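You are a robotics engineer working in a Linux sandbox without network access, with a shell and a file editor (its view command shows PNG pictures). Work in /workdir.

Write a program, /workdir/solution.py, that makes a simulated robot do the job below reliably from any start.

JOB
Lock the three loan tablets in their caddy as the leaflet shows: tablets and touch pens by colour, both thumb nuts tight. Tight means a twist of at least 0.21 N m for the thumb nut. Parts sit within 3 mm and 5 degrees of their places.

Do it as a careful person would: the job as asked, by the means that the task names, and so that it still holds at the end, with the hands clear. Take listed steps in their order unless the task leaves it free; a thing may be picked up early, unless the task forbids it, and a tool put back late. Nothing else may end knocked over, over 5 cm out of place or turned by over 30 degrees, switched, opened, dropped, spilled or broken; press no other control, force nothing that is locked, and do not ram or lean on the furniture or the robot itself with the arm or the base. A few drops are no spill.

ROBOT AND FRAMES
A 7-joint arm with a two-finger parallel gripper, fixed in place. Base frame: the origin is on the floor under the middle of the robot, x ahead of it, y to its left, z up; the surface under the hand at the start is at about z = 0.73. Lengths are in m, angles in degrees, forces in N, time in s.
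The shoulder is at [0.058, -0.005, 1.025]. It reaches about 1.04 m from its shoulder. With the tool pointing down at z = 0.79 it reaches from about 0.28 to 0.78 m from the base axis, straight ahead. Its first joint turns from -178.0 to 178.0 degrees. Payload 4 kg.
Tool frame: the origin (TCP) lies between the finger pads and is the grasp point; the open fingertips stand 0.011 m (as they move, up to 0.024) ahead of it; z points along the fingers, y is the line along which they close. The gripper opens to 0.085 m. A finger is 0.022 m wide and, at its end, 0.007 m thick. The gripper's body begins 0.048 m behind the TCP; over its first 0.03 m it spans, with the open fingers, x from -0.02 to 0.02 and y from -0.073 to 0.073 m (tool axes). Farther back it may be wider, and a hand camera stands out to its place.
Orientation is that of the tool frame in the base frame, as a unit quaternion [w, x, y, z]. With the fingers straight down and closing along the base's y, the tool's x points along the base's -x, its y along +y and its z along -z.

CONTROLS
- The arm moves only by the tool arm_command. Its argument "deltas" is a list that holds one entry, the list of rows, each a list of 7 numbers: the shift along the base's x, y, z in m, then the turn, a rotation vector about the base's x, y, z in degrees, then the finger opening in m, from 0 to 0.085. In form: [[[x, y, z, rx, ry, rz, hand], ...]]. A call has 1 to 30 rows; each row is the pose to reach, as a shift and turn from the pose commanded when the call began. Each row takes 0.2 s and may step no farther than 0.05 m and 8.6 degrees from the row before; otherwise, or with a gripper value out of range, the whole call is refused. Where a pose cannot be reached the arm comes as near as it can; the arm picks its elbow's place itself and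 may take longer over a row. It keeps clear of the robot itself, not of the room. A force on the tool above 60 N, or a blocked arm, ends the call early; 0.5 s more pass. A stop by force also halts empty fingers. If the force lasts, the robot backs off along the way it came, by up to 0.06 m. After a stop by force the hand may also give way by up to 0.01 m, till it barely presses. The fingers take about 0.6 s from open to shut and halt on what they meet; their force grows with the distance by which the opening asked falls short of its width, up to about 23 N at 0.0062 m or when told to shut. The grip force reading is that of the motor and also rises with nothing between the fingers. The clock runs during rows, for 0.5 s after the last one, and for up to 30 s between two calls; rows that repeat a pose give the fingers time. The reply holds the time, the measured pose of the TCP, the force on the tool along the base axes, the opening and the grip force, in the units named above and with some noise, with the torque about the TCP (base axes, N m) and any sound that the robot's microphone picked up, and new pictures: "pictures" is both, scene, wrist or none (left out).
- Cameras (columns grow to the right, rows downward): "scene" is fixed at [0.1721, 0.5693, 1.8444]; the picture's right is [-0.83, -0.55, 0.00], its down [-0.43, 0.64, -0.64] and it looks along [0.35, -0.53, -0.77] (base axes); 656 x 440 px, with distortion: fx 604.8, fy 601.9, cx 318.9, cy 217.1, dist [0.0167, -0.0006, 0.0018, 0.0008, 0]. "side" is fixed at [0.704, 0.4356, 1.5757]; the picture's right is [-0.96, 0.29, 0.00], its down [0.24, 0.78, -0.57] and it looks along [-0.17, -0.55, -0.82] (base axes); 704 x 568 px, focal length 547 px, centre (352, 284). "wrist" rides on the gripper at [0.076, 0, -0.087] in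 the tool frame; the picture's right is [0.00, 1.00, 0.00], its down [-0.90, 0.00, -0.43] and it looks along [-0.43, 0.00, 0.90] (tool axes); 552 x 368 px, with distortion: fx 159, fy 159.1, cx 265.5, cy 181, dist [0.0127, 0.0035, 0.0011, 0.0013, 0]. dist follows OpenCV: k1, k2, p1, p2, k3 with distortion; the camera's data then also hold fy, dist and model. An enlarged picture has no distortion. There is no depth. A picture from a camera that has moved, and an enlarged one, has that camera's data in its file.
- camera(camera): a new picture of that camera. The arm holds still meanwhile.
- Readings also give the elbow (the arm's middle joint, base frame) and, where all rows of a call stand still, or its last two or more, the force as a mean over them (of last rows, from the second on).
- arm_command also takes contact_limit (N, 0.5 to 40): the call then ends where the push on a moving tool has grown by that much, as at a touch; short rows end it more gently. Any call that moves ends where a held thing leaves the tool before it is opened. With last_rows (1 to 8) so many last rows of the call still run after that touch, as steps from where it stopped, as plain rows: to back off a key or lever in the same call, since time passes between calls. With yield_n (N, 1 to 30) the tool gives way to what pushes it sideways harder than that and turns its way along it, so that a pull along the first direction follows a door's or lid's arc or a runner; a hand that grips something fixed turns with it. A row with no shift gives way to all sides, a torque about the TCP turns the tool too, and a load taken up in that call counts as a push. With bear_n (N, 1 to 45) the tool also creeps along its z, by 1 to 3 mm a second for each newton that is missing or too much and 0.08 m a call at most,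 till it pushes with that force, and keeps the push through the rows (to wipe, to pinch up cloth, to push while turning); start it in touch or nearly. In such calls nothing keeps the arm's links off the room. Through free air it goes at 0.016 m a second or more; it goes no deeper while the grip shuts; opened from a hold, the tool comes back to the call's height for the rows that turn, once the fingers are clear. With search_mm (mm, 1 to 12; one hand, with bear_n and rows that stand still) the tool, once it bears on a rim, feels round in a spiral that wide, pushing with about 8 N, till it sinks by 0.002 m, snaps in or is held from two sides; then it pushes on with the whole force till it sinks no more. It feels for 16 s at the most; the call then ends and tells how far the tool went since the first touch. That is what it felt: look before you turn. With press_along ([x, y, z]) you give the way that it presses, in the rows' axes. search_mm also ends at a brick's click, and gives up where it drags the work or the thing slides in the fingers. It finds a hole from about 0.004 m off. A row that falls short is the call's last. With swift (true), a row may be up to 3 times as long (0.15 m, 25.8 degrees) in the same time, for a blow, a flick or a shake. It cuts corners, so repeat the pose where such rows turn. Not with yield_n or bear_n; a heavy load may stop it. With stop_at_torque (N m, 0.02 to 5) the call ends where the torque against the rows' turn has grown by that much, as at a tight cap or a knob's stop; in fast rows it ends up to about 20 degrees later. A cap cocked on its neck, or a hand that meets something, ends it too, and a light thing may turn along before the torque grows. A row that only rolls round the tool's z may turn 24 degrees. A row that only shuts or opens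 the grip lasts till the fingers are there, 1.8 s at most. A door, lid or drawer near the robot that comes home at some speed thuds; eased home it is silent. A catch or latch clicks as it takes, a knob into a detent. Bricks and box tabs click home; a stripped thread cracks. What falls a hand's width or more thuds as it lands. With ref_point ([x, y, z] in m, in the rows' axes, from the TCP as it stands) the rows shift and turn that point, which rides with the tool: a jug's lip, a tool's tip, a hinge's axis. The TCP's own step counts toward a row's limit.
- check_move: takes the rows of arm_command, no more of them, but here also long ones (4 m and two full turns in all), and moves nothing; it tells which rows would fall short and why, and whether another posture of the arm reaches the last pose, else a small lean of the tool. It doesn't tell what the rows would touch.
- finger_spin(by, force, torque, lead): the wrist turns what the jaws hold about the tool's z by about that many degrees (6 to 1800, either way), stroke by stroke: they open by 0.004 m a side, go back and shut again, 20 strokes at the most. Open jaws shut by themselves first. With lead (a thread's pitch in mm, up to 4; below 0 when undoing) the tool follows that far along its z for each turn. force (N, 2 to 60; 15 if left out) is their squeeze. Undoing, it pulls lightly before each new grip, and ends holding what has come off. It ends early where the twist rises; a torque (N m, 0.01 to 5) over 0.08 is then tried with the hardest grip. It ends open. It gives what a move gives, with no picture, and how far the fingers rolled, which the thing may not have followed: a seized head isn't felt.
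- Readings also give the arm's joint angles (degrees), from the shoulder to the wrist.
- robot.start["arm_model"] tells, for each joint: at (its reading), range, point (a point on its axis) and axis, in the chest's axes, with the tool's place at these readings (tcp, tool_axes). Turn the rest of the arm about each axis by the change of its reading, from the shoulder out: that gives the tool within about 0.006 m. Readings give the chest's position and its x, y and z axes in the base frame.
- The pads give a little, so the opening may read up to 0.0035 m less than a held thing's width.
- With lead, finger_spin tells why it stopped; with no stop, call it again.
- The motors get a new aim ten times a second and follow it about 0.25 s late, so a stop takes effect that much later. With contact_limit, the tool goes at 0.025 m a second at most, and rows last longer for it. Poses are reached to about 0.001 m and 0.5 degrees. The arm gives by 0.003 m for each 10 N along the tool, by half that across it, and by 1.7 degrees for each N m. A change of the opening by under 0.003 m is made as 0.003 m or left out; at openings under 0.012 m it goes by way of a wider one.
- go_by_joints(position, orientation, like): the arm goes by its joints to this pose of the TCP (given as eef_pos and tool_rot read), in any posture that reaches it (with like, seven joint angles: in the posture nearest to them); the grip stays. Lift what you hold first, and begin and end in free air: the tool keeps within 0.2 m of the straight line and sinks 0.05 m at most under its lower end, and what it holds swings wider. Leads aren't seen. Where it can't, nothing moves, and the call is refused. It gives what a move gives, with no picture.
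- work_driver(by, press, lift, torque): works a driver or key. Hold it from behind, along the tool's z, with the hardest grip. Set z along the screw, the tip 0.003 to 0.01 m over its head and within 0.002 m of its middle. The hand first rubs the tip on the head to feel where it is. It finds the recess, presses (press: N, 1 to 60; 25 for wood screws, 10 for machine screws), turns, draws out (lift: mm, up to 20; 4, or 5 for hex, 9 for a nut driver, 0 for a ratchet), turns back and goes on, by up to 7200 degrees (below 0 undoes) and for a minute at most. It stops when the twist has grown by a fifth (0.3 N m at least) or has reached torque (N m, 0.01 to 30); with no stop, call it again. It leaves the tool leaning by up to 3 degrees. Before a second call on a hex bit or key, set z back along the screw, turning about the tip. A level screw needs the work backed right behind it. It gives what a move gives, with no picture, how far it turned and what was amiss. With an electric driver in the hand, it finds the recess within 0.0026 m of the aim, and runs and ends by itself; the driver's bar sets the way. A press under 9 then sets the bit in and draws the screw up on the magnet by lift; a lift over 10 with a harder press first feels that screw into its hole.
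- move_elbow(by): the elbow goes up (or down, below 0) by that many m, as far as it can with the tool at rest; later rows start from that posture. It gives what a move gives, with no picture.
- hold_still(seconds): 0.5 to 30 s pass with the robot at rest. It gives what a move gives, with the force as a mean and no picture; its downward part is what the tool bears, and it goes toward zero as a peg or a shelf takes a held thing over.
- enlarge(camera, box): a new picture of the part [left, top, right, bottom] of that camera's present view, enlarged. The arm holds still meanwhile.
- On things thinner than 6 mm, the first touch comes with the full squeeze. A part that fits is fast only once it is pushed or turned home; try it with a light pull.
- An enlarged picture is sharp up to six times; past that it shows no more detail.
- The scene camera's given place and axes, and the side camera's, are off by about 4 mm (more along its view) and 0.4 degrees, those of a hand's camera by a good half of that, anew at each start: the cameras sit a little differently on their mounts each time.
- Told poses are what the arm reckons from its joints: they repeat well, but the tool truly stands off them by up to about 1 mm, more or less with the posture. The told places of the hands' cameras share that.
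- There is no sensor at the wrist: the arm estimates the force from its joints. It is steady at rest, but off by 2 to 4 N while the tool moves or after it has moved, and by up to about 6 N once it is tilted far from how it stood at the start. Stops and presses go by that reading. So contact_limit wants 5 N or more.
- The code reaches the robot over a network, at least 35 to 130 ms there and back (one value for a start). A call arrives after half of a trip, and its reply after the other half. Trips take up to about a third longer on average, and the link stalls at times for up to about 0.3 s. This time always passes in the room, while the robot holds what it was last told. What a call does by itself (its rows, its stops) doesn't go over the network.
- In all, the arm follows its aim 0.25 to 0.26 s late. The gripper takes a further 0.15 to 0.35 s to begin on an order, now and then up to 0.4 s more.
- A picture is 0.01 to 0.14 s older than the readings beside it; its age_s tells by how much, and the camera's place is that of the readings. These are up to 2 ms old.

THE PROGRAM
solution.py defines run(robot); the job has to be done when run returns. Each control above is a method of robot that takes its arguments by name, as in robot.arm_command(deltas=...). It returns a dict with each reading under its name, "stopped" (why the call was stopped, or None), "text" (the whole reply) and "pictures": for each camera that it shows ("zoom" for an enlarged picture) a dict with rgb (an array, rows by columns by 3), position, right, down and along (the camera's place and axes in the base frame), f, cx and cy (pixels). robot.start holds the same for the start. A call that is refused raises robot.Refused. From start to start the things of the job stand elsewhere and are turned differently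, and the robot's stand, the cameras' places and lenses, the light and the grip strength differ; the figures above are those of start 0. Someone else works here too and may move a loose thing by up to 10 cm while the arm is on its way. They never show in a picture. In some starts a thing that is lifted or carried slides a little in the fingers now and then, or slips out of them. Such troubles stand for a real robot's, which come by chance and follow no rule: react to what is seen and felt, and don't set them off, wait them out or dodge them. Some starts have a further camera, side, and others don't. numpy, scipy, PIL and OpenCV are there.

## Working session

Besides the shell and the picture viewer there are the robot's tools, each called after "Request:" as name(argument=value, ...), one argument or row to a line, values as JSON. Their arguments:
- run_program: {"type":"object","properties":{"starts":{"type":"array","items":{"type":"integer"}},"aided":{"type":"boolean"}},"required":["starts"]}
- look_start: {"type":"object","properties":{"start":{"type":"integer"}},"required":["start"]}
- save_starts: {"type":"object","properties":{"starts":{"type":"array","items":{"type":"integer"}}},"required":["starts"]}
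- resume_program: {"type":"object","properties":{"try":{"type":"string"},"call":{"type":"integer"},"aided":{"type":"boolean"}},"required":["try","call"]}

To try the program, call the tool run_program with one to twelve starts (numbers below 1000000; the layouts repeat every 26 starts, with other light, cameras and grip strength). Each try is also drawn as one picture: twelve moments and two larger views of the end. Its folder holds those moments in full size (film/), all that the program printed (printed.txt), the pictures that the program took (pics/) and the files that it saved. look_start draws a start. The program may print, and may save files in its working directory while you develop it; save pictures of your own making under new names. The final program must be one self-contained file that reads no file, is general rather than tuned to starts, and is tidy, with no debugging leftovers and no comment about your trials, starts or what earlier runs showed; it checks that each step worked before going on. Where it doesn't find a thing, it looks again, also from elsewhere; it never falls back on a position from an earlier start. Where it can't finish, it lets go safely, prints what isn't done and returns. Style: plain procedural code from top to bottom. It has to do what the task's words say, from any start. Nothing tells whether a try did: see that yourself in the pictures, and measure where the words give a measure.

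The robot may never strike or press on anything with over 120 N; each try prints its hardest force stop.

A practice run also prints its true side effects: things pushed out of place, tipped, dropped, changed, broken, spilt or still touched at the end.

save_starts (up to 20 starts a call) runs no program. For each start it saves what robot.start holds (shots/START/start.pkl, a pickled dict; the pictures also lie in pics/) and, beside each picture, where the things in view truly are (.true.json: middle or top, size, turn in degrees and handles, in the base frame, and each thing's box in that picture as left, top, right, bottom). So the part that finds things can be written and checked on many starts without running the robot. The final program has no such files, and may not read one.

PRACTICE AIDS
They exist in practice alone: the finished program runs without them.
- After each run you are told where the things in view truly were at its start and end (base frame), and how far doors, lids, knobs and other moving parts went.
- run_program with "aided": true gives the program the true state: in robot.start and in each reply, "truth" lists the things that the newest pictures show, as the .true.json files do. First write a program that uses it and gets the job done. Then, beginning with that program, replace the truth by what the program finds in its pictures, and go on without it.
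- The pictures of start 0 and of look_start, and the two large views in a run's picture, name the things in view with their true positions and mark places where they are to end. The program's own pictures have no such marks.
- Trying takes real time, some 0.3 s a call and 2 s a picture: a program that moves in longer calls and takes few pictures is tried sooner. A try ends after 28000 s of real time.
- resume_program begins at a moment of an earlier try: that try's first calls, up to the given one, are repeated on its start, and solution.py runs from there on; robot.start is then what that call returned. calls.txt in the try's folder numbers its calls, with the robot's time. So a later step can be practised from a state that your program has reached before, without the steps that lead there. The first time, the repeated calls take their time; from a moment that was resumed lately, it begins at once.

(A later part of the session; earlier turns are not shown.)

```bash
cd /workdir && cat src/g_steps.py
```

```text
# ---------------------------------------------------------------------------------- choosing a grip
# A grip tells the tool's pose in the part's frame as it takes the part (taking) and as it carries it (hold),
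# and by how much that frame is turned where the part is taken (start) and in the caddy (seat).  A grip with
# no seat only brings the part to a pose (stand) from which it can be taken there.

def grip_poses(kind, tilt, depth, offset, lean):
    """The tool in a part's frame as it takes the part, and once the part has lined up with the pads."""
    sine = np.sin(np.radians(tilt))
    anchor = -0.012 * sine          # the point of the fingertip's edge that is over the offset
    height = kind.size[2] - depth + PAD * abs(sine) + anchor * sine
    height += kind.opening / 2 * abs(np.sin(np.radians(lean)))
    return [pose(offset, 0, height) @ tool_down(0, tilt, roll) @ pose(-anchor, 0, -FINGERTIP) for roll in (lean, 0)]


def promise(goal):
    """How much to hope for from a pose of the tool or a part, by how often the like of it was just tried in vain."""
    alike = [norm((goal - other)[:3, 3]) < 0.012 and norm(turn_between(goal, other)) < 20 for other in world.tried]
    return 0.4 ** sum(alike)


def ease(kind, frame, hold, rise, solids):
    """Rates a grip on a part that is to rise straight up from a pose.

    The rating is the room round the gripper in mm, up to 4, less a little for an awkward arm."""
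    low, high = frame @ hold, raised(frame @ hold, rise)
    joints = posture(low)
    if joints is None or posture(high) is None:
        return -np.inf
    top = lifted(high, body(kind, hold))
    lean = norm(turn_between(high, top))
    if posture(top) is None:
        return -np.inf
    tools = [low] + [blend(high, top, share) for share in (0.15, 0.3, 0.5) if lean > 1]
    points = np.vstack([apply(tool, gripper_points(kind.opening)) for tool in tools])
    room_left = clearance(points, solids) * (points[:, 2].min() > world.table - 0.0005)
    awkwardness = (joints[6] / 170) ** 2 + max(0, 20 - joints[5]) / 50 + lean / 30
    return 1000 * min(room_left, 0.004) * promise(low) - awkwardness


def near(solids, frame):
    """The solids round a place, the upright ones drawn down to the floor, as the hand comes and goes from above."""
    close = [solid for solid in solids if clearance(raised(frame, 0.05)[None, :3, 3], [solid]) < 0.32]
    return [(place, [*low[:2], -1] if upright(place) else low, high) for place, low, high in close]


def ease_in_caddy(part, turn, hold, solids):
    """Rates a grip on a part in its seat; a nut needs room for a stroke as well."""
    seats = [world.base @ part.seat @ pose(yaw=turn + more) for more in ((0, -30, -60) if part.kind is NUT else (0,))]
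    return min(ease(part.kind, seat, hold, part.kind.entry + 0.012, solids) for seat in seats)


def grip_choices(kind, frame):
    """Tilts, depths, offsets and leans.  A fallen pen or sleeve is taken aslant, with the corners of the pads."""
    if frame[2, 2] > 0.7:
        return list(product((0, 8, -8, 16, -16, 24, 32, 40), kind.depths, kind.offsets, kind.leans))
    tilts = np.radians([45, 55, 65] if kind in (PEN, SLEEVE) else [])
    offsets = (PAD + 0.012 * np.sin(tilts)) * np.cos(tilts) - kind.size[1] / 2 + 0.0007
    return [(way * np.degrees(tilt), kind.depths[0] + 0.008, -way * offset, 0)
            for tilt, offset in zip(tilts, offsets) for way in (1, -1)]


def choose_grip(part, frame):
    """The grip that has most room on the part both in this pose and in the caddy, or None if there is none."""
    kind = part.kind
    at_start, at_seat = (near(surroundings(part), place) for place in (frame, world.base @ part.seat))

    def cost(choice):
        tilt, depth, offset, lean = choice
        shallowness = 3 * (1 - depth / kind.depths[0]) ** 2 + 60 * (kind.depths[0] - depth)
        return 0.015 * abs(tilt) + shallowness + 35 * abs(offset) + 0.05 * abs(lean)

    best = Record(rating=-np.inf, ease=-np.inf)
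    for choice in sorted(grip_choices(kind, frame), key=cost):
        if best.rating > 4 - cost(choice):
            break
        taking, hold = grip_poses(kind, *choice)
        starts = {turn: ease(kind, frame @ pose(yaw=turn), taking, DRAW_OUT, at_start) for turn in kind.turns}
        if max(starts.values()) - cost(choice) <= best.rating or max(starts.values()) < 0.1:
            continue
        seats = {turn: ease_in_caddy(part, turn, hold, at_seat) for turn in kind.turns}
        if kind is TABLET or part.seated:
            start = seat = max(kind.turns, key=lambda turn: min(starts[turn], seats[turn]))
        else:
            start, seat = max(starts, key=starts.get), max(seats, key=seats.get)
        least = min(starts[start], seats[seat])
        if least - cost(choice) > best.rating and least >= 0.1:
            best = Record(rating=least - cost(choice), ease=least, choice=choice,
                          start=start, seat=seat, taking=taking, hold=hold)
    return best if best.ease > 0 else None


# ------------------------------------------------------------------------------ taking and fitting

def holding(kind):
    """Whether the fingers stand as far apart as such a part is wide."""
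    return abs(world.gap - kind.size[1]) < 0.003


def check_hold():
    if not holding(world.held.kind):
        raise Setback("it has left the fingers")


def carry_to(frame):
    """The pose of the tool that puts the held part into a pose."""
    return frame @ world.hold


def height_over(frame):
    """How far the held part is above a pose."""
    return world.tool[2, 3] - carry_to(frame)[2, 3]


def seat_of(part):
    """The pose that the held part is to have in the caddy."""
    return world.base @ part.seat @ pose(yaw=world.grip.seat)


def close_on(frame, tool):
    """Shuts the fingers on a part, and notes by how much the tool has missed its pose in the part's frame."""
    world.hold = shifted(world.grip.hold, (inv(frame) @ world.tool - tool)[:3, 3] * [1, 0, 1])
    set_fingers(0.0)


def grasp(part, grip):
    """Grips a part, after a last look between the fingers if it stands upright."""
    kind, rise = part.kind, grip.choice[1] + 0.014
    world.opening, world.grip = kind.opening, grip
    world.tried.append(part.pose @ pose(yaw=grip.start) @ grip.taking)
    across = part.pose[:3, :3] @ direction(grip.start + 90)
    back = [0, 0, 1] - across * across[2]
    travel(shifted(part.pose @ pose(yaw=grip.start) @ grip.taking, rise * back))
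    if upright(part.pose):
        view = take_view(top_of(kind, part.pose))
        found = fit_part(view, part, part.pose, blockers(view, part), 0.003, 0 if kind is DIVIDER else 0.004)
        if found.share > 0.55:
            part.pose = found.pose
        elif found.share < 0.3 and not part.seated:
            raise Setback("it is no longer where it was")
    frame = part.pose @ pose(yaw=grip.start)
    move(shifted(frame @ grip.taking, (rise - 0.008) * back), 0.005)
    move(frame @ grip.taking, 0.004, contact_limit=8)
    close_on(frame, grip.taking)
    if world.gap < kind.size[1] - 0.003:
        raise Setback("the fingers shut on nothing")
    world.held, world.tried, part.fell = part, [], None


def lift(part):
    """Draws the held part up.  Leaning jaws are first centred on it, so that it does not jam in its slot."""
    _, depth, _, lean = world.grip.choice
    aside = 0.6 * depth * np.tan(np.radians(lean)) * (part.kind in PLATES)
    frame = part.pose @ pose(yaw=world.grip.start)

    def path(share):
        return raised(frame @ pose(0, aside * min(1, 6 * share)) @ world.grip.taking, share * DRAW_OUT)

    if glide(path, 0.005) or not holding(part.kind):
        raise Setback("it did not come up between the fingers")
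    move(lifted(world.aim, body()), 0.02)


def let_go():
    """Opens the fingers a little and draws them straight up."""
    kind, world.held = world.held.kind, None
    set_fingers(kind.opening)
    move(raised(world.aim, kind.depths[0] + 0.01), 0.01)
    move(lifted(world.aim, body()))


def push(poses, **options):
    """Takes the held part through poses until it meets something; tells whether it did."""
    stopped = send([carry_to(frame) for frame in poses], **options)
    check_hold()
    return bool(stopped)


def lower(frame, step):
    """Lowers the held part towards a pose until it meets something; how far above the pose it then is."""
    glide(arc(world.aim, carry_to(frame)), step, contact_limit=8)
    check_hold()
    return height_over(frame)


def wiggle_down(start, depth, across, along=0.0):
    """Lowers the held part from a pose by some depth, wiggling it to find its opening; tells whether it got there."""
    phases = np.arange(1, 31) * np.pi / 3
    swell = np.minimum(1, np.minimum(phases, phases[-1] - phases) / np.pi)
    shifts = zip(swell * along * np.cos(phases), swell * across * np.sin(phases), depth * phases / phases[-1])
    return not push([raised(start @ pose(x, y), -down) for x, y, down in shifts], contact_limit=12)


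def slot_in(kind, seat):
    """Puts one corner of the held plate into its slot, draws it against the slot's end and lowers the rest."""
    half, slope = kind.size[0] / 2, np.degrees(0.0056 / kind.size[0])

    def cornered(depth, shift, share=1.0):
        return seat @ pose(shift - half, 0, SLOT_DEPTH - depth, pitch=-share * slope) @ pose(half)

    stations = [cornered(0.0035, 0.002), cornered(0.0035, -0.0022), cornered(0.011, -0.0018), cornered(0.013, 0, 0)]
    move(carry_to(cornered(-0.016, 0.002)), 0.004)
    if lower(cornered(-0.002, 0.002), 0.002) > 0.002 or not wiggle_down(cornered(-0.002, 0.002), 0.0055, 0.002):
        return
    way = [blend(start, end, share) for start, end in pairwise(stations) for share in np.linspace(0, 1, 8)[1:]]
    if not push(way, contact_limit=12):
        lower(seat, 0.002)


def square_up(part, stand):
    """Stands the held plate on a flat place, grips it anew and sees where its end is."""
    move(carry_to(raised(stand, 0.022)), 0.004)
    lower(stand, 0.002)
    stand = stand @ pose((inv(stand) @ world.tool @ inv(world.hold))[0, 3])
    set_fingers(part.kind.opening)
    move(stand @ world.grip.hold, 0.003)
    close_on(stand, world.grip.hold)
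    check_hold()
    frame = world.tool @ inv(world.hold)
    view = take_view(top_of(part.kind, frame)[2:], 0.02)
    frame = frame @ pose(overhang(view, part, frame, 1))
    end, _ = plate_end(part.kind, part.colour or "light", seen_from(view, frame), 1)
    found = fit(view, end, frame, (0.01, 0, 0, 0, 0, 0), reach=0.0015)
    if found.support > 0.7:
        world.hold = inv(found.pose) @ world.tool
    move(raised(world.aim, 0.016), 0.004)


def insert_plate(part):
    """Puts a plate into its slot; if it does not go in, it is squared up on the base beside the slot."""
    for shift in part.kind.shifts:
        seat = seat_of(part)
        slot_in(part.kind, seat @ pose(shift))
        if height_over(seat) < part.kind.slack:
            return
        move(carry_to(raised(seat, SLOT_DEPTH + 0.022)), 0.004)
        inwards = world.base[:3, 1] * (1 if part.seat[1, 3] <= 0 else -1)
        square_up(part, raised(shifted(seat, 0.009 * inwards), SLOT_DEPTH))
        if not track_base(0.0015):
            break
    raise Setback("it does not go into its slot")


def work_down(frame, entry):
    """Lowers the held part into a pose, wiggling it into its opening and past any ledge on the way."""
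    move(carry_to(raised(frame, entry + 0.016)), 0.004)
    left = entry + 0.002 + lower(raised(frame, entry + 0.002), 0.002)
    for _ in range(2):
        if left > 0.001 and wiggle_down(raised(frame, left), min(0.006, left), 0.0015, 0.0015):
            left = lower(frame, 0.003)
    hanging = {SLEEVE.name: SLEEVE.slack, BAR.name: 0.003}.get(world.held.kind.name, np.inf)
    for _ in range(4):
        if hanging < height_over(frame) < entry - 0.005:
            push([world.aim @ inv(world.hold)] * 3, search_mm=2, bear_n=6, press_along=[0, 0, -1])
    return height_over(frame)


def insert_peg(part):
    """Lowers a pen into its hole or a part over its post, trying along the pads where it lands on the rim."""
    kind = part.kind
    bottom = THREAD if kind is NUT else 0
    for shift in kind.shifts:
        if work_down(seat_of(part) @ pose(shift, 0, bottom), kind.entry - bottom) < kind.slack:
            return
    raise Setback("it does not go in")


def insert(part):
    """Brings the held part over its place and lowers it in."""
    for _ in range(2):
        travel(carry_to(raised(seat_of(part), part.kind.entry + 0.018)))
        if track_base(0.0015):
            break
        find_base()
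        if ease_in_caddy(part, world.grip.seat, world.hold, surroundings(part)) < 0.1:
            put_back(part)
            raise Setback("the base has been moved to where this grip does not do")
    if part.kind in PLATES:
        insert_plate(part)
    else:
        insert_peg(part)
    part.seated = True
    part.rise = np.clip(height_over(seat_of(part)), 0, THREAD) if part.kind is NUT else 0


def put_back(part):
    """Puts the held part down where it was taken from."""
    frame = part.pose @ pose(yaw=world.grip.start)
    travel(carry_to(raised(frame, DRAW_OUT + 0.01)))
    if part.kind in LOOSE or not upright(frame):
        lower(frame, 0.002)
    else:
        for shift in (0, 0.003, -0.003, 0.006, -0.006):
            if work_down(frame @ pose(shift), RACK_TOP - RACK_FLOOR) < 0.01:
                break
    part.fell = part.pose
    let_go()


# -------------------------------------------------------------------------------- tightening a nut

def stroke_of(part):
    """The angles between which the tool has room and reach to turn round the nut's post."""
    seat, ends = world.base @ part.seat, []
    solids = near(surroundings(part), seat)
    for way in (5, -5):
        angle = world.grip.seat
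        while (abs(angle - world.grip.seat) < 80
               and ease(NUT, seat @ pose(yaw=angle + way), world.hold, THREAD, solids) > 0.1):
            angle += way
        ends.append(angle)
    return ends


def angle_round(seat, near_angle):
    """How the tool is turned round a post."""
    return near_angle + wrap(heading(inv(seat) @ world.aim @ inv(world.hold)) - near_angle)


def turn_round(seat, angle, height):
    """Turns the tool round a post to an angle, as it goes to a height above the nut's seat."""
    start = np.array([(world.aim - carry_to(seat))[2, 3], angle_round(seat, angle)])

    def path(share):
        rise, turn = start + share * ([height, angle] - start)
        return carry_to(seat @ pose(z=rise, yaw=turn))

    stopped = glide(path, 0.03)
    if stopped:
        raise Setback(f"the hand was stopped as it turned ({stopped})")
    if norm((world.tool @ inv(world.hold) - seat)[:2, 3]) > 0.004:
        raise Setback("the post is no longer where it was")


def pads_slip(seat, start):
    """Turns the nut in small steps.  If it stays behind, the pads ride over its corners and the fingers part."""
    gaps = [world.gap]
    for step in range(4, 45, 4):
        turn_round(seat, start - step, 0)
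        gaps.append(world.gap)
    return (gaps - np.minimum.accumulate(gaps)).max() > 0.00055


def screw_down(part):
    """Turns the held nut down its post, stroke by stroke, until it holds against the slipping pads.

    That is a surer sign than the arm's reading of the twist.  Each slow slip draws the nut a little
    tighter, so a weak grip makes more of them."""
    seat, (start, end) = world.base @ part.seat, stroke_of(part)
    slips, slipping = 0, False
    while slips < 2 + max(0, FIRM_GRIP - world.force) / 2:
        if not slipping:
            part.rise -= PITCH * (angle_round(seat, end) - end) / 360
            turn_round(seat, end, max(0, part.rise))
        if part.rise < -THREAD:
            raise DeadEnd("it does not come tight")
        set_fingers(NUT.opening)
        turn_round(seat, start, max(0, part.rise))
        set_fingers(0.0)
        if not holding(NUT):
            raise Setback("it is no longer on its post")
        slipping = part.rise < 0 and pads_slip(seat, start)
        slips += slipping
    part.tight = True
```

```bash
cd /workdir && cat src/g_tumbled.py src/h_run.py
```

```text
# ------------------------------------------------------ parts that have fallen or lie out of reach

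def scoop_of(kind, turn, tilt, depth, offset, lean):
    """A grip on the top edge of a plate that lies on its y side: the jaws come aslant, the lower pad under the edge.

    As they shut and rise, the plate swings up on its bottom edge until it lies between the pads."""
    _, width, height = kind.size
    slant, deepest = np.radians(lean), depth + PAD * abs(np.sin(np.radians(tilt)))
    opening = max(kind.opening, (width + 0.002 + deepest * np.sin(slant)) / np.cos(slant))
    edge, tool = pose(offset, 0, height), pose(z=-depth) @ tool_down(turn, tilt) @ pose(z=-FINGERTIP)
    taking = edge @ pose(0, width / 2, roll=lean) @ pose(0, 0.0012 - opening / 2) @ tool
    return Record(opening=round(opening, 3), lean=lean, deepest=deepest, lever=np.array([0, 0, height - 0.01]),
                  taking=taking, hold=pose(yaw=turn) @ edge @ tool, seat=None)


def scoop_path(frame, grip, share):
    """The tool on its way in (share from -1 to 0) and on its way up (0 to 1)."""
    if share < 0:
        back = (frame @ pose(roll=grip.lean))[:3, 2]
        return shifted(frame @ grip.taking, -share * (grip.deepest + 0.006) * back)
    swing = apply(pose(roll=share * grip.lean), grip.lever) - grip.lever
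    return raised(shifted(frame @ grip.taking, frame[:3, :3] @ swing * [0.8, 0.8, 1]), 0.004 * share)


def scoop_ease(frame, grip, solids):
    """Rates a scoop by the room round the gripper in mm, up to 4."""
    tools, points = [scoop_path(frame, grip, share) for share in (0, -1, 0.5, 1)], gripper_points(grip.opening)
    if any(posture(tool) is None for tool in tools) or clearance(apply(tools[0], points[::5]), solids) < 0.001:
        return 0.0
    room_left = clearance(np.vstack([apply(tool, points) for tool in tools]), solids)
    return 1000 * min(room_left, 0.004) * promise(tools[0])


def choose_scoop(part):
    """The best grip by which a fallen plate can be stood on the rack, with the grip that it gets there, or None."""
    kind, flip = part.kind, 180 * (part.pose[2, 1] > 0)
    frame, (_, width, height) = part.pose @ pose(yaw=flip), kind.size
    stand = world.rack @ pose(0, RACK_DIVIDERS[0] - 0.01, RACK_TOP, 180 * (world.rack[:, 0] @ world.base[:, 0] < 0))
    table = pose(), [-2, -2, 0], [2, 2, world.table]
    solids, at_stand = near(surroundings(part), frame) + [table], near(surroundings(part), stand)
    under_edge = np.array([(side, width / 2 + 0.005, height - 0.002) for side in (-PAD, PAD)])
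    overhanging = [offset for offset in np.linspace(-1, 1, 13) * kind.leeway
                   if clearance(apply(frame @ pose(offset), under_edge), solids) > 0.001]
    next_grip = choose_grip(part, stand) if overhanging else None
    if next_grip is None:
        return None
    stand = stand @ pose(yaw=next_grip.start)
    turns = kind.turns if kind is DIVIDER else [next_grip.seat + flip]
    leans = [lean for lean in (0, 20, 40, 50, 58) if 30 < np.degrees(np.arcsin(frame[2, 2])) + lean < 110]

    def cost(choice):
        _, tilt, depth, offset, lean = choice
        return 0.02 * abs(tilt) + 250 * (0.013 - depth) + 25 * abs(offset) + 0.01 * lean

    best, rating = None, -np.inf
    for choice in sorted(product(turns, range(-32, 33, 8), (0.013, 0.009), overhanging, leans), key=cost):
        if rating > 4 - cost(choice):
            break
        grip = scoop_of(kind, *choice)
        grip.ease = scoop_ease(frame, grip, solids)
        if grip.ease > max(1, rating + cost(choice)) and ease(kind, stand, grip.hold, DRAW_OUT, at_stand) > 0.1:
            grip.frame, grip.stand, grip.next = frame, stand, next_grip
            best, rating = grip, grip.ease - cost(choice)
    return best


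def scoop(part, grip):
    """Picks up a fallen plate and changes to the usual grip, as if it had come from the rack."""
    frame, world.opening = grip.frame, grip.opening
    world.tried.append(frame @ grip.taking)
    travel(scoop_path(frame, grip, -1))
    move(scoop_path(frame, grip, 0), 0.002, contact_limit=8)
    set_fingers(0.0)
    stopped = glide(lambda share: scoop_path(frame, grip, share), 0.003, bound=True)
    move(raised(world.aim, 0.015), 0.003)
    if stopped or not holding(part.kind):
        raise Setback("it did not come up between the fingers")
    world.held, world.hold, world.grip, world.tried = part, grip.hold, grip.next, []
    part.pose, part.fell = part.home @ pose(yaw=heading(grip.stand) - heading(part.home) - grip.next.start), None
    travel(carry_to(raised(grip.stand, 0.022)))
    square_up(part, grip.stand)


def moving_grip(hold, stand, rating):
    """A grip that only brings a round part to another pose outside the caddy."""
    return Record(ease=rating, choice=(0, 0.02, 0, 0), start=0, seat=None, stand=stand, taking=hold, hold=hold)


def choose_tipping(part, frame):
    """The best grip by which a nut is tipped a quarter turn: from hub up onto its rim, or from its rim upright."""
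    wheel, axis = apply(frame, (0, 0, NUT_WHEEL)), frame[:3, 2]
    solids, hub_up = near(surroundings(part), frame), axis[2] < -0.7
    height, off_middle = (NUT.size[0] / 2, 0.0085) if hub_up else (NUT_WHEEL, -0.001)
    best = None
    for yaw, tilt, way in product(ANY_TURN if hub_up else [azimuth(axis)], (50, 58, 65), (1, -1)):
        level = inv(frame) @ pose(*wheel, yaw)
        tipped = pose(*wheel[:2], ground(wheel) + height, yaw, -90) @ inv(level)
        hold = level @ tool_down(90 + 90 * way, way * tilt) @ pose(way * off_middle, 0, 0.004 - FINGERTIP)
        rating = min(ease(NUT, end, hold, DRAW_OUT, solids) for end in (frame, tipped)) - 0.02 * (tilt - 50)
        if rating > (0.1 + 2 * hub_up if best is None else best.ease) and (not hub_up or choose_tipping(part, tipped)):
            best = moving_grip(hold, tipped, rating)
    return best


def open_place(part):
    """The place on the table before the rack that has most room for a part."""
    solids = surroundings(part)

    def worth(place):
        return min(clearance(place[None] + [0, 0, 0.01], solids), 0.1) + 0.2 * min(radius(place), 0.5)

    return max(apply(world.rack, list(product((-0.18, -0.21, -0.24), np.arange(-0.25, 0.21, 0.05), (0,)))), key=worth)


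def choose_carry(part):
    """The best grip by which a fallen round part can be taken as it lies and laid down in the open, or None."""
    kind, frame, place = part.kind, part.pose, open_place(part)
    width, _, height = kind.size
    lying = frame[2, 2] > -0.7
    underside = pose(width / 2, 0, height / 2, pitch=-90) if lying else pose(z=height, roll=180)
    stands = [pose(*place[:2], world.table, bearing(place) + turn) @ inv(underside) for turn in (0, 180, 90, 270)]
    stands = [stand for stand in stands if (choose_tipping if kind is NUT else choose_grip)(part, stand)]
    if not stands:
        return None
    at_start, at_stand = near(surroundings(part), frame), near(surroundings(part), pose(*place))

    def cost(choice):
        _, tilt, offset, lean = choice
        return 0.02 * abs(tilt) + 30 * abs(offset) + 0.05 * abs(lean)

    turns, offsets = ((0, 180), height * np.linspace(-0.3, 0.3, 5)) if lying else (ANY_TURN, (0,))
    best, rating = None, -np.inf
    for choice in sorted(product(turns, range(-45, 46, 15), offsets, np.linspace(-900, 900, 5) * width), key=cost):
        if rating > 4 - cost(choice):
            break
        turn, tilt, offset, lean = choice
        depth = height - 0.0007 - 0.007 * abs(np.sin(np.radians(lean)))
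        hold = underside @ pose(yaw=turn) @ grip_poses(kind, tilt, depth, offset, lean)[0]
        start = ease(kind, frame, hold, DRAW_OUT, at_start)
        for stand in stands if start > 0.1 else []:
            least = min(start, ease(kind, stand, hold, DRAW_OUT, at_stand))
            if least > max(0.1, rating + cost(choice)):
                best, rating = moving_grip(hold, stand, least), least - cost(choice)
    return best


def plan_grip(part):
    """A grip that takes a part to its seat, or else one that leaves it where it can be taken there; or None."""
    grip = choose_grip(part, part.pose)
    if grip is not None or part.pose[2, 2] > 0.7 and part.kind not in PLATES or upright(part.pose):
        return grip
    if part.kind in PLATES:
        return choose_scoop(part)
    if part.kind is NUT:
        grip = choose_tipping(part, part.pose)
    return choose_carry(part) if grip is None and part.kind in ROUND else grip


def layer(part, inset, spacing, level):
    """Points all over a part's most level section, short of its rim; level 0 is its middle and 1 its upper face."""
    size, up = np.array(part.kind.size), np.arange(3) == abs(part.pose[2, :3]).argmax()
    halves = np.maximum(size / 2 - inset, 0) * ~up
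    grid = np.array(list(product(*[np.linspace(-half, half, int(2 * half / spacing + 1.99)) for half in halves])))
    return apply(part.pose, grid + (0, 0, size[2] / 2) + level * up * np.sign(part.pose[2, :3]) * size / 2)


def slide_of(part, along, across, turn):
    """The motion, as a function from 0 to 1, that slides a part along and across itself and turns it."""
    level = pose(*middle_of(part.kind, part.pose), azimuth(part.pose[:3, np.argmax(part.kind.size)]))
    return lambda share: level @ pose(share * along, share * across, yaw=share * turn) @ inv(level)


def pushes(part, way):
    """Places, turns and tilts at which the shut fingers stand behind a part and meet it with a steep face."""
    course = abs(unit(way) @ part.pose[:3, :3]) + 1e-6
    extents = np.array(part.kind.size) / 2 / course
    if course[extents.argmin()] < 0.9:
        return []
    behind = middle_of(part.kind, part.pose) - unit(way) * extents.min() + [0, 0, 0.0027]
    stances = [(side, tilt, 0.010) for tilt, side in product((0, 10, -10, 20, -20), (90, -90))]
    stances += [(180 * (tilt > 0), tilt, 0.005) for tilt in (10, -10, 20, -20, 30)]
    return [(behind - unit(way) * gap, azimuth(way) + side, tilt) for side, tilt, gap in stances]


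def choose_press(part, slide, solids):
    """The pose from which the shut fingers go down to slide a part, or None.

    For a straight way they get behind it.  Else they press on it, far back, lest its front edge catch on a slot."""
    middle = middle_of(part.kind, part.pose)
    way = apply(slide(1), middle) - middle
    places = [place for place in layer(part, 0.007, 0.015, 1)
              if all(ground(apply(slide(share), place)) == ground(middle) for share in (0, 1))]

    def cost(choice):
        place, yaw, tilt = choice
        ahead, aside = (place - middle) @ way, np.cross(place - middle, way)[2]
        awkwardness = 0.0005 * abs(tilt) + 0.00003 * abs(yaw - bearing(middle))
        return (2 * ahead + abs(aside)) / (norm(way) + 0.001) + awkwardness

    yaws = bearing(middle) + np.arange(-150, 151, 30)
    presses = sorted(product(places, yaws, (0, 10, -10, 20, -20, 30, 40, 50)), key=cost)
    for place, yaw, tilt in (pushes(part, way) if abs(heading(slide(1))) < 1 else []) + presses:
        tool = pose(*place) @ tool_down(yaw, tilt) @ pose(PAD * np.sign(tilt), 0, -FINGERTIP)
        if all(posture(frame) is not None and clearance(apply(frame, gripper_points(0.0)), solids) > 0.0025
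               for frame in (slide(share) @ tool for share in (0, 0.5, 1))):
            return tool
    return None


def free_slides(part, solids):
    """The slides, shortest first, on which a part meets nothing and stays on what it lies on."""
    middle, points = middle_of(part.kind, part.pose), layer(part, 0.003, 0.005, 0)
    sizes = (0.02, 0.04, 0.06, 0.08, 0.11), (0.015, 0.03, 0.045, 0.06, 0.08), (15, 30, 45, 60, 90)
    motions = sorted(product(*[(0, *values, *-np.array(values)) for values in sizes]),
                     key=lambda motion: abs(motion[0]) + 2.5 * abs(motion[1]) + abs(motion[2]) ** 0.5 / 30)
    for slide in [slide_of(part, *motion) for motion in motions[1:]]:
        end = apply(slide(1), middle)
        if (all(ground(end + 0.012 * direction(angle)) == ground(middle) for angle in (0, 90, 180, 270))
                and all(clearance(apply(slide(step / 8), points), solids) > 0.0008 for step in range(8, 0, -1))):
            yield slide


def make_room(part):
    """Slides a part by the shortest free way to where it can be gripped."""
    start, solids = part.pose, near(surroundings(part), part.pose)
    for slide in free_slides(part, solids):
        tool = choose_press(part, slide, solids) if promise(slide(1) @ start) == 1 else None
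        part.pose = slide(1) @ start
        grip = None if tool is None else plan_grip(part)
        part.pose = start
        if grip is not None and grip.ease > 2.5:
            world.opening = 0.0
            world.tried.append(slide(1) @ start)
            travel(raised(tool, 0.015))
            glide(arc(world.aim, raised(tool, -0.004)), 0.002, bound=True)
            glide(lambda share: raised(slide(share) @ tool, -0.004), 0.003, bound=True, contact_limit=25)
            part.pose = world.tool @ inv(tool) @ start
            return move(raised(world.aim, 0.03), 0.005)
    raise DeadEnd("there is no room or reach to grip it")


# ------------------------------------------------------------------------------------------ the job

def parts_of(kind):
    return [part for part in world.parts if part.kind is kind]


def name_of(part):
    return f"{part.colour} {part.kind.name}" if part.colour else part.kind.name


def is_done(part):
    """Whether a part sits upright in its seat, as it was last seen, and tight if it is a nut."""
    if not part.seated or part.kind is NUT:
        return part.tight
    return norm((part.pose - world.base @ part.seat)[:2, 3]) < 0.0045


def recover(part):
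    """Gets the hand free and clear after a setback.  A plate or pen that is still held stays in the hand."""
    for height in (0.05, 0.0):      # the second round sees whether the part has stayed in the rising hand
        send([world.aim] * 3)
        if world.held is not None and (part.seated or not holding(part.kind)):
            world.held, part.fell = None, world.tool @ inv(world.hold) @ pose(yaw=-world.grip.start)
        if world.held is None and world.opening < part.kind.opening:
            set_fingers(part.kind.opening)
        with suppress(Setback):
            move(raised(world.aim, np.clip(headroom(world.aim), 0, height)), 0.005)
            move(lifted(world.aim, body()), 0.02)
    if world.held is not None and part.kind in LOOSE:
        put_back(part)
    if world.held is None:
        straighten_arm()


def locate_neighbours(part):
    """Finds the other loose parts that are not known yet, so that the hand can keep clear of them."""
    for other in world.parts:
        if other.kind in LOOSE and other.pose is None and other is not part:
            with suppress(Setback):
                locate(other)


def fit_in(part):
    """Takes a part, unless it is in the hand already, and puts it into its seat.

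    A part that cannot be taken there as it lies is only tipped, carried into the open or slid clear."""
    if world.held is None:
        grip = plan_grip(part)
        if grip is None and part.seated:
            raise DeadEnd("there is no room or reach to grip it")
        if grip is None:
            return make_room(part)
        if part.kind in PLATES and grip.seat is None:
            scoop(part, grip)
        else:
            grasp(part, grip)
            if not part.seated:
                lift(part)
            elif part.kind is not NUT:
                lower(seat_of(part), 0.002)
    if world.grip.seat is None:
        part.pose = world.grip.stand
        return put_back(part)
    if not part.seated:
        insert(part)
    if part.kind is NUT:
        screw_down(part)
    let_go()


def install(part):
    """Sees to it that a part sits in its seat, whatever it takes from where the part is now."""
    trouble, dead_ends = None, 0
    for tries_left in range(13, -1, -1):
        try:
            if trouble is not None:
                recover(part)
            trouble = None
            if world.held is None:
                if part.kind in LOOSE and not part.seated:
                    locate_neighbours(part)
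                locate(part)
                if is_done(part):
                    return
                if not upright(part.pose):
                    locate_neighbours(part)
            if tries_left:
                fit_in(part)
        except (Setback, world.robot.Refused) as setback:
            trouble, dead_ends = setback, dead_ends + isinstance(setback, DeadEnd)
            print(f"{name_of(part)}: {setback}")
            if dead_ends == 2:
                break
    raise Setback(f"{name_of(part)}: {trouble or 'it does not stay in its place'}")


def list_parts():
    """The parts in the leaflet's order.

    Each has its seat in the caddy's frame, its last seen pose, a slot in the rack to go back to (home) and its
    pose as it last left the fingers outside the caddy (fell).  A nut's rise is how far it has yet to go down."""
    bar_height = POST_SHOULDER + SLEEVE.size[2]
    seats = [(DIVIDER, None, pose(0, row, -SLOT_DEPTH)) for row in DIVIDER_ROWS]
    seats += [(TABLET, colour, pose(0, row, -SLOT_DEPTH)) for colour, row in COLOUR_ROWS.items()]
    seats += [(PEN, colour, pose(PEN_HOLES, row, -SLOT_DEPTH)) for colour, row in COLOUR_ROWS.items()]
    seats += [(SLEEVE, None, pose(0, row, POST_SHOULDER)) for row in POST_ROWS]
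    seats += [(BAR, None, pose(z=bar_height, yaw=90))]
    seats += [(NUT, None, pose(0, row, bar_height + BAR.size[2])) for row in POST_ROWS]
    return [Record(kind=kind, colour=colour, seat=seat, pose=None, home=None, fell=None,
                   seated=False, tight=False, rise=THREAD * (kind is NUT)) for kind, colour, seat in seats]


def begin(robot):
    """Sets out with nothing known but the robot's readings and its hand camera's data."""
    picture = robot.camera(camera="wrist")["pictures"]["wrist"]
    note(robot.start)
    world.robot, world.aim, world.opening = robot, world.tool, WIDE
    world.camera_bias = (told_camera(picture) @ inv(CAMERA_MOUNT) - world.tool)[:3, 3]
    world.lens, world.picture_size = lens_of(picture), np.shape(picture["rgb"])[1::-1]
    world.eye, world.table, world.views, world.tried = CAMERA_MOUNT, TABLE, [], []
    world.rack = world.base = world.held = world.hold = world.grip = None
    world.parts = list_parts()


def prepare():
    """Finds the base and the rack and how the hand camera sits."""
    for attempt in range(3):
        try:
            straighten_arm()
            find_base()
            calibrate()
            return find_rack()
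        except (Setback, world.robot.Refused) as setback:
            if attempt == 2:
                raise
            print(f"Looking again, as {setback}")


def stand_down():
    """Puts down what is still in the hand and takes the hand out of the way."""
    with suppress(Setback, world.robot.Refused):
        if world.held is not None:
            recover(world.held)
        if world.held is not None:
            put_back(world.held)
    with suppress(Setback, world.robot.Refused):
        if world.held is not None:
            let_go()
        straighten_arm()


def run(robot):
    begin(robot)
    slotted = parts_of(DIVIDER) + parts_of(TABLET) + parts_of(PEN)
    try:
        prepare()
        # The tablets are checked again before the bar goes over them, and the pens at the very end.
        for part in slotted + parts_of(TABLET) + world.parts[len(slotted):] + parts_of(PEN):
            install(part)
        print("Done: the tablets are locked in their caddy.")
    except (Setback, robot.Refused) as setback:
        stand_down()
        print(f"Stopped at {setback}.")
        print("Not done:", ", ".join(name_of(part) for part in world.parts if not is_done(part)))
```

```bash
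cd /workdir && cat src/f_find.py src/b_solids.py
```

```text
# ----------------------------------------------------------------------------------- finding things

def survey(point):
    """Views over the table from high up, beginning on the side of a point."""
    stations = [(angle, 0.42, 25, (127, 30, 403, 214)) for angle in (0, -40, 40, -75, 75)]
    stations += [(angle, 0.33, 5, (127, 30, 403, 214)) for angle in (0, -50, 50)]
    stations += [(angle, 0.6, 30, (127, 50, 403, 234)) for angle in (-15, 15, -45, 45, -70, 70)]
    stations.sort(key=lambda station: abs(station[0] - bearing(point)) + 700 * abs(station[1] - 0.42))
    for angle, distance, tilt, box in stations:
        if world.held is None:
            world.opening = WIDE
        tool = lifted(high_pose(angle, distance, tilt), body())
        if room(tool) >= 0.02:
            travel(tool)
            world.views.append(enlarged_view(box))
            yield world.views[-1]


def views_round(point):
    """A wide view from above a place where something has been, and then views from elsewhere."""
    look_at(point, height=1.12)
    yield take_view([*point[:2], world.table], 0.2)
    yield from survey(point)


def base_view(base):
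    return take_view(corners(base @ pose(-0.014), (0.264, 0.208, 0)))


def fit_base(view, base, reach, spread=(0.005, 0.005, 0.0005, 0, 0, 2)):
    """Fits the base near a pose; what is seated in it is taken to be there too, and to hide parts of it."""
    known, world.base = world.base, base
    found = fit(view, base_outline(), base, spread, blockers(view), reach)
    world.base = known
    return found


def spot_base(view):
    """The best fit of the base among the places where its three rings show in a row."""
    rings = np.vstack([circle(PEN_HOLES, row, 0, 0.024, colour) for colour, row in COLOUR_ROWS.items()])
    rough = [fit(view, rings, raised(frame, BASE_HEIGHT), (0.01, 0.01, 0, 0, 0, 5), reach=0.006).pose
             for frame in spot(view, BASE_PATCHES, range(0, 360, 5), 0.3)[:3]]
    frames = [frame @ pose(PEN_HOLES, yaw=yaw) @ pose(-PEN_HOLES) for frame in rough for yaw in (0, -2, 2)]
    return best_fit(fit_base(view, frame, 0.005, (0.005, 0.005, 0.003, 0, 0, 2)) for frame in frames)


def track_base(reach=0.004):
    """Takes the base's pose from a new picture; tells whether it was still about where it was thought."""
    found = fit_base(base_view(world.base), world.base, reach)
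    if found.share > 0.5 and found.support > 0.08:
        world.base = found.pose
        world.base[2, 3] = world.table + BASE_HEIGHT
    return found.share > 0.5


def find_base():
    """Looks for the base from more and more places, and checks a likely one from above."""
    last = world.base
    for view in survey(np.array([0.5, -0.1, TABLE])) if last is None else views_round(last[:3, 3]):
        found = spot_base(view)
        if found.share > 0.35:
            world.base = found.pose
            look_at(world.base[:3, 3], heading(world.base))
            if track_base(0.006):
                return
            world.base = last
    raise Setback("the caddy's base was not found")


def fit_fingers():
    """Shuts the fingers and fits their outline in a picture."""
    set_fingers(0.0)
    view = take_view(apply(world.tool, finger_outline()[:, :3]))
    spread = (0.003, 0.003, 0.003, 0.5, 0.5, 0.5)
    return best_fit(fit(view, finger_outline(), view.tool @ pose(x, y), spread, reach=0.003)
                    for x, y in product((0, -0.004, 0.004), (0, -0.003, 0.003)))


def calibrate():
    """Finds how the hand camera truly sits, from pictures of the base from all sides and of the fingers."""
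    sights = []
    for turn, tilt in ((0, 10), (70, 5), (0, 35), (-70, 5)):
        middle = apply(world.base, (-0.014, 0, 0))
        look_at(middle, bearing(middle) + turn, tilt)
        view = base_view(world.base)
        sights.append(best_fit(fit_base(view, world.base @ pose(x, y), 0.005, (0.005, 0.005, 0.005, 0.5, 0.5, 1))
                               for x, y in ((0, 0), (0.004, 0), (-0.004, 0), (0, 0.004), (0, -0.004))))
        if sights[-1].share < 0.6:
            raise Setback("the base is no longer where it was")
    fingers = fit_fingers()
    if fingers.share < 0.7:
        raise Setback("the fingers were not made out")
    base = pose(*world.base[:2, 3], TABLE + BASE_HEIGHT, heading(world.base))

    # The unknowns: the base's pose, the camera's pose and focal length, and for each picture of the base
    # how far the arm stood off its told pose.
    def eye(change):
        return CAMERA_MOUNT @ nudge(change[6:12]) @ np.diag([1, 1, 1 + change[12], 1])

    def misfits(change):
        return np.concatenate([2 * misfit(fingers.edges, fingers.edges.view.tool, eye(change))]
                              + [misfit(sight.edges, base @ nudge(change), nudge(off) @ eye(change)) / 3
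                                 for sight, off in zip(sights, change[13:].reshape(-1, 6))])

    spread = [0.01, 0.01, 0.0008, 0, 0, 2, 0.0022, 0.0022, 0.004, 0.25, 0.25, 0.25, 0.007]
    change = solve(misfits, spread + len(sights) * [0.0004, 0.0004, 0.0004, 0.08, 0.08, 0.08], 0.0008)
    world.eye, world.base = eye(change), base @ nudge(change)
    world.table = world.base[2, 3] - BASE_HEIGHT


def fit_part(view, part, frame, solids, reach=0.004, lengthwise=0.004):
    """Fits an upright part near a pose."""
    kind = part.kind
    cocked = kind is BAR and part.seated        # one end of it may hang on a post
    spread = (lengthwise * (kind is not TABLET), 0.004, 0.005 * cocked, 0, 3 * cocked, 2 * (kind not in ROUND))
    for scope in (0.008 if cocked else reach, 0.002):
        outline = part_outline(kind, part.colour, seen_from(view, frame), part.seated)
        found = fit(view, outline, frame, spread, solids, scope)
        frame = found.pose
    return found


def ridge(view, part, points, across):
    """The tone at some points of a plate's top edge, and by how much it there stands out from both sides."""
    def tones(aside):
        return np.log(sample(view, view.light, points + aside * across) + 0.01) @ TONES[part.colour or "light"]

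    asides = part.kind.size[1] / 2 + np.array([0.0015, 0.0035, 0.0055])
    sides = [np.min([tones(side * aside) for aside in asides], 0) for side in (-1, 1)]
    return tones(0), tones(0) - np.maximum(*sides)


def overhang(view, part, frame, end):
    """How far an end of a plate's top edge shows beyond its place in a pose."""
    shifts = np.arange(-0.02, 0.02, 0.00025)
    place = plate_end(part.kind, "light", seen_from(view, frame), end)[0][:, :3].mean(0)
    tone, contrast = ridge(view, part, apply(frame, place + np.outer(shifts, [end, 0, 0])), frame[:3, 1])
    likeness = contrast - RIDGE
    if part.kind is DIVIDER:        # it keeps its tone to the end, whereas a tablet's ends shine
        likeness = np.minimum(likeness, tone - np.median(tone[:20]) + 0.6)
    return shifts[np.cumsum(np.clip(likeness, -0.1, 0.1)).argmax()]


def plate_shows(view, part, frame):
    """Whether a plate's top edge stands out and ends where it should.  A tablet's may run on into its pen's ring."""
    length, _, height = part.kind.size
    top = apply(frame, [(x, 0, height) for x in np.linspace(-0.4, 0.4, 21) * length])
    _, contrast = ridge(view, part, top, frame[:3, 1])
    ends = np.array([overhang(view, part, frame, end) for end in (-1, 1)])
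    ends_fit = abs(ends + 0.001).max() < 0.004 if part.kind is DIVIDER else abs(ends.min() - 0.0005) < 0.005
    return np.median(contrast) > RIDGE and ends_fit


def fit_rack(view, frames):
    return best_fit(fit(view, rack_outline(seen_from(view, frame)), frame, (0.01, 0.01, 0, 0, 0, 3), reach=0.007)
                    for frame in frames)


def spot_rack(view):
    """The pose of the rack if it shows at a place where three coloured tablets stand side by side."""
    for frame in spot(view, RACK_PATCHES, range(0, 180, 4), 0.25)[:8]:
        outward = frame @ pose(yaw=0 if abs(wrap(heading(frame) - bearing(frame[:3, 3]))) < 90 else 180)
        found = fit_rack(view, [outward @ pose(x) for x in (0, -0.012, 0.012, -0.024, 0.024)])
        if found.support > 0.35:
            return found.pose
    return None


def mean_colour(view, points):
    return np.log(sample(view, view.light, points) + 0.002).mean(0)


def stock_rack(view):
    """Tells the dividers, tablets and pens in the rack apart; false if some are not there."""
    for part, row in zip(parts_of(DIVIDER), RACK_DIVIDERS):
        part.pose, part.home = (world.rack @ pose(0, slot, RACK_FLOOR) for slot in (row, RACK_DIVIDERS[0]))
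    for kind, place in [(TABLET, (0, row)) for row in RACK_TABLETS] + [(PEN, place) for place in RACK_PENS]:
        frame = world.rack @ pose(*place, RACK_FLOOR)
        length, width, height = kind.size
        top, face = (mean_colour(view, apply(frame, [(x * length, y, height - down) for x in (-0.2, 0, 0.2)]))
                     for y, down in ((0, 0.002), (width / 2, 0.02)))
        part = max(parts_of(kind), key=lambda part: top @ TONES[part.colour])
        if top @ TONES[part.colour] > 0.4:
            screen = kind is TABLET and face @ TONES[part.colour] < 0.25 * top @ TONES[part.colour]
            part.pose = part.home = frame @ pose(yaw=180 * screen)      # the screen is on a tablet's -y side
    return all(part.pose is not None for part in parts_of(TABLET) + parts_of(PEN))


def find_rack():
    """Looks for the rack in the views so far and in new ones, and checks a likely place from above."""
    for view in chain(world.views[::-1], survey(np.array([0.5, 0.1, TABLE]))):
        rough = spot_rack(view)
        if rough is not None:
            look_at(apply(rough, (0, 0.1, 0)), heading(rough), height=1.1)
            view = take_view(corners(rough @ pose(0, 0.08), (0.24, 0.27, 0.138)))
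            shifts = product(np.linspace(-0.03, 0.03, 7), (0, -0.008, 0.008))
            found = fit_rack(view, [rough @ pose(x, y) for x, y in shifts])
            if found.support > 0.45:
                world.rack = found.pose
                if stock_rack(view):
                    return
                world.rack = None
    raise Setback("the rack with the tablets was not found")


def spot_loose(view, part):
    """Fits of a loose part wherever its colour and size show, best first, leaving out known things and other kits."""
    kind, taken = part.kind, surroundings(part)
    frames = [frame for frame in spot(view, LOOSE_PATCHES[kind.name], range(0, 180, 4) if kind is BAR else (0,), 0.3)
              if norm((frame - world.rack)[:3, 3]) < KIT_RADIUS
              and clearance(middle_of(kind, frame)[None], taken) > 0.004]
    return ranked(fit_part(view, part, frame, [], 0.008 if kind is BAR else 0.005) for frame in frames[:25])


def inspect(part, frame):
    """The pose of a part as its top shows it near a place under the camera, or None if it is not there."""
    view = take_view(top_of(part.kind, frame), 0.02)
    solids = blockers(view, part)
    if part.kind in PLATES:
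        for aside, reach in ((0, 0.004), (0, 0.002), (0.003, 0.002), (-0.003, 0.002), (0.007, 0.004), (-0.007, 0.004)):
            found = fit_part(view, part, frame @ pose(0, aside), solids, reach)
            if found.share > 0.4 and plate_shows(view, part, found.pose):
                return found.pose
        return None
    found = fit_part(view, part, frame, solids)
    if found.share < 0.7:
        beside = [frame @ pose(*0.007 * direction(angle)) for angle in range(0, 360, 45)]
        found = best_fit([found, *(fit_part(view, part, place, solids) for place in beside)])
    if found.share < 0.7 and part.kind in LOOSE and not part.seated:
        found = best_fit([found, *spot_loose(view, part)])
    return found.pose if found.share > 0.6 else None


def inspect_place(part, frame):
    """Looks down on a place outside the caddy."""
    part.seated = False
    look_at(frame[:3, 3], None if part.kind in ROUND else heading(frame))
    return inspect(part, frame)


def inspect_seat(part):
    """Looks down on a part's seat; a pen from a little aside, so that its top stands out from its ring."""
    part.seated = True
    for _ in range(2):
        seat = world.base @ part.seat
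        look_at(apply(seat, (0.06 if part.kind is PEN else 0, 0, 0)), heading(world.base))
        if track_base():
            break
        find_base()
    seat = raised(world.base @ part.seat, max(0, part.rise))
    found = inspect(part, seat)
    part.seated = found is not None and found[2, 3] < seat[2, 3] + 0.0035
    return found


def search(part, views):
    """Looks for a loose part in some views and checks each likely place from above."""
    checked = []
    for view in views:
        for found in spot_loose(view, part)[:3]:
            if found.support > 0.52 and all(norm(found.pose[:3, 3] - place) > 0.015 for place in checked):
                checked.append(found.pose[:3, 3])
                confirmed = inspect_place(part, found.pose)
                if confirmed is not None:
                    return confirmed
    return None


# ------------------------------------------------------------------------------------------ solids
# A solid is (frame, low corners, high corners): one or more boxes in one frame.

def gripper_boxes(opening, with_camera=True):
    """The gripper and the wrist in the tool's frame, the fingers cut into slices."""
    tip = FINGERTIP - 1.7 * opening ** 2
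    boxes = [(-0.02, -0.043, -0.08, 0.02, 0.043, -0.062), (-0.038, -0.045, -0.2, 0.038, 0.045, -0.08),
             (-0.052, -0.02, -0.2, -0.038, 0.02, -0.08), (-0.046, -0.046, -0.35, 0.046, 0.046, -0.2)]
    if with_camera:
        boxes.append((0.03, -0.03, -0.13, 0.1, 0.03, -0.075))
    for back in np.arange(0, FINGER[-1, 0], 0.004):
        thickness, half = (np.interp(back, FINGER[:, 0], FINGER[:, column]) for column in (1, 2))
        inner = opening / 2 * np.interp(back, (0.05, 0.09), (1, 0.3))
        boxes += [(-half, inner, tip - back - 0.004, half, inner + thickness, tip - back),
                  (-half, -inner - thickness, tip - back - 0.004, half, -inner, tip - back)]
    return np.array(boxes)[:, :3], np.array(boxes)[:, 3:]


@lru_cache
def gripper_points(opening):
    """Points on the front faces of the gripper's boxes, and in lines along the long ones."""
    points = []
    for low, high in zip(*gripper_boxes(opening)):
        xs, ys, zs = (np.linspace(end, start, int((end - start) / 0.008 + 1.9)) for start, end in zip(low, high))
        points += [*product(xs, ys, zs[:1]), *product(xs[[0, -1]], ys[[0, len(ys) // 2, -1]], zs[1:-1])]
    return np.array(points)


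def block(frame, size):
    """A box that stands on the origin of a frame."""
    return frame, np.array(size) * [-0.5, -0.5, 0], np.array(size) * [0.5, 0.5, 1]


def corners(frame, size):
    """The corners of such a box, a lower and an upper one by turns."""
    return apply(frame, np.array(list(product((-0.5, 0.5), (-0.5, 0.5), (0, 1)))) * size)


def top_of(kind, frame):
    return corners(frame, kind.size)[1::2]


def middle_of(kind, frame):
    return apply(frame, (0, 0, kind.size[2] / 2))


def furniture():
    """The rack, the pen holder, the shelf behind them and the two leaning leaflets."""
    if world.rack is None:
        return []
    return [(world.rack, [RACK_NEAR, -0.05, 0], [-RACK_NEAR, RACK_LEFT, RACK_TOP]),
            (world.rack, [0.005, 0.19, 0], [0.125, 0.22, 0.03]),
            (world.rack, [0.175, -1, 0], [0.45, 0.09, 0.08]),
            (world.rack @ pose(0.18, 0, 0.08, pitch=25), [0, -1, 0], [0.15, 0.045, 0.36]),
            (world.rack @ pose(pitch=25), [0, 0.285, 0], [0.2, 0.7, 0.36])]


def caddy(base):
    """The base with its posts."""
    solids = [block(base @ pose(-0.014, 0, -BASE_HEIGHT), (0.264, 0.208, BASE_HEIGHT))]
    for row in POST_ROWS:
        solids += [block(base @ pose(0, row), (0.015, 0.015, POST_SHOULDER)),
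                   block(base @ pose(0, row), (0.008, 0.008, POST_TOP))]
    return solids


def place_of(part):
    """Where a part is thought to be, or None if it has not been seen yet."""
    return world.base @ part.seat if part.seated else part.pose


def surroundings(but=None):
    """Everything known to stand in the room, except one part."""
    parts = [block(place_of(part), part.kind.size) for part in world.parts
             if part is not but and part is not world.held and place_of(part) is not None]
    return furniture() + ([] if world.base is None else caddy(world.base)) + parts


def blockers(view, but=None):
    """Everything that may hide something from the hand camera."""
    held = [] if world.held is None else [block(view.tool @ inv(world.hold), world.held.kind.size)]
    return [*surroundings(but), *held, (view.tool, *gripper_boxes(world.gap, with_camera=False))]


def clearance(points, solids):
    """The least distance from the points to the solids."""
    least = np.inf
    for frame, low, high in solids:
        local = frame[:3, :3].T @ (points - frame[:3, 3]).T
        outside = np.maximum(np.maximum(np.array(low)[:, None] - local, local - np.array(high)[:, None]), 0)
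        least = min(least, (outside * outside).sum(0).min())
    return np.sqrt(least)


def ground(point):
    """The height of what is under a point: the rack, the caddy's base or the table."""
    for solid, height in ((furniture()[0], RACK_TOP), (caddy(world.base)[0], BASE_HEIGHT)):
        if clearance(np.array([[*point[:2], world.table + 0.01]]), [solid]) == 0:
            return world.table + height
    return world.table
```

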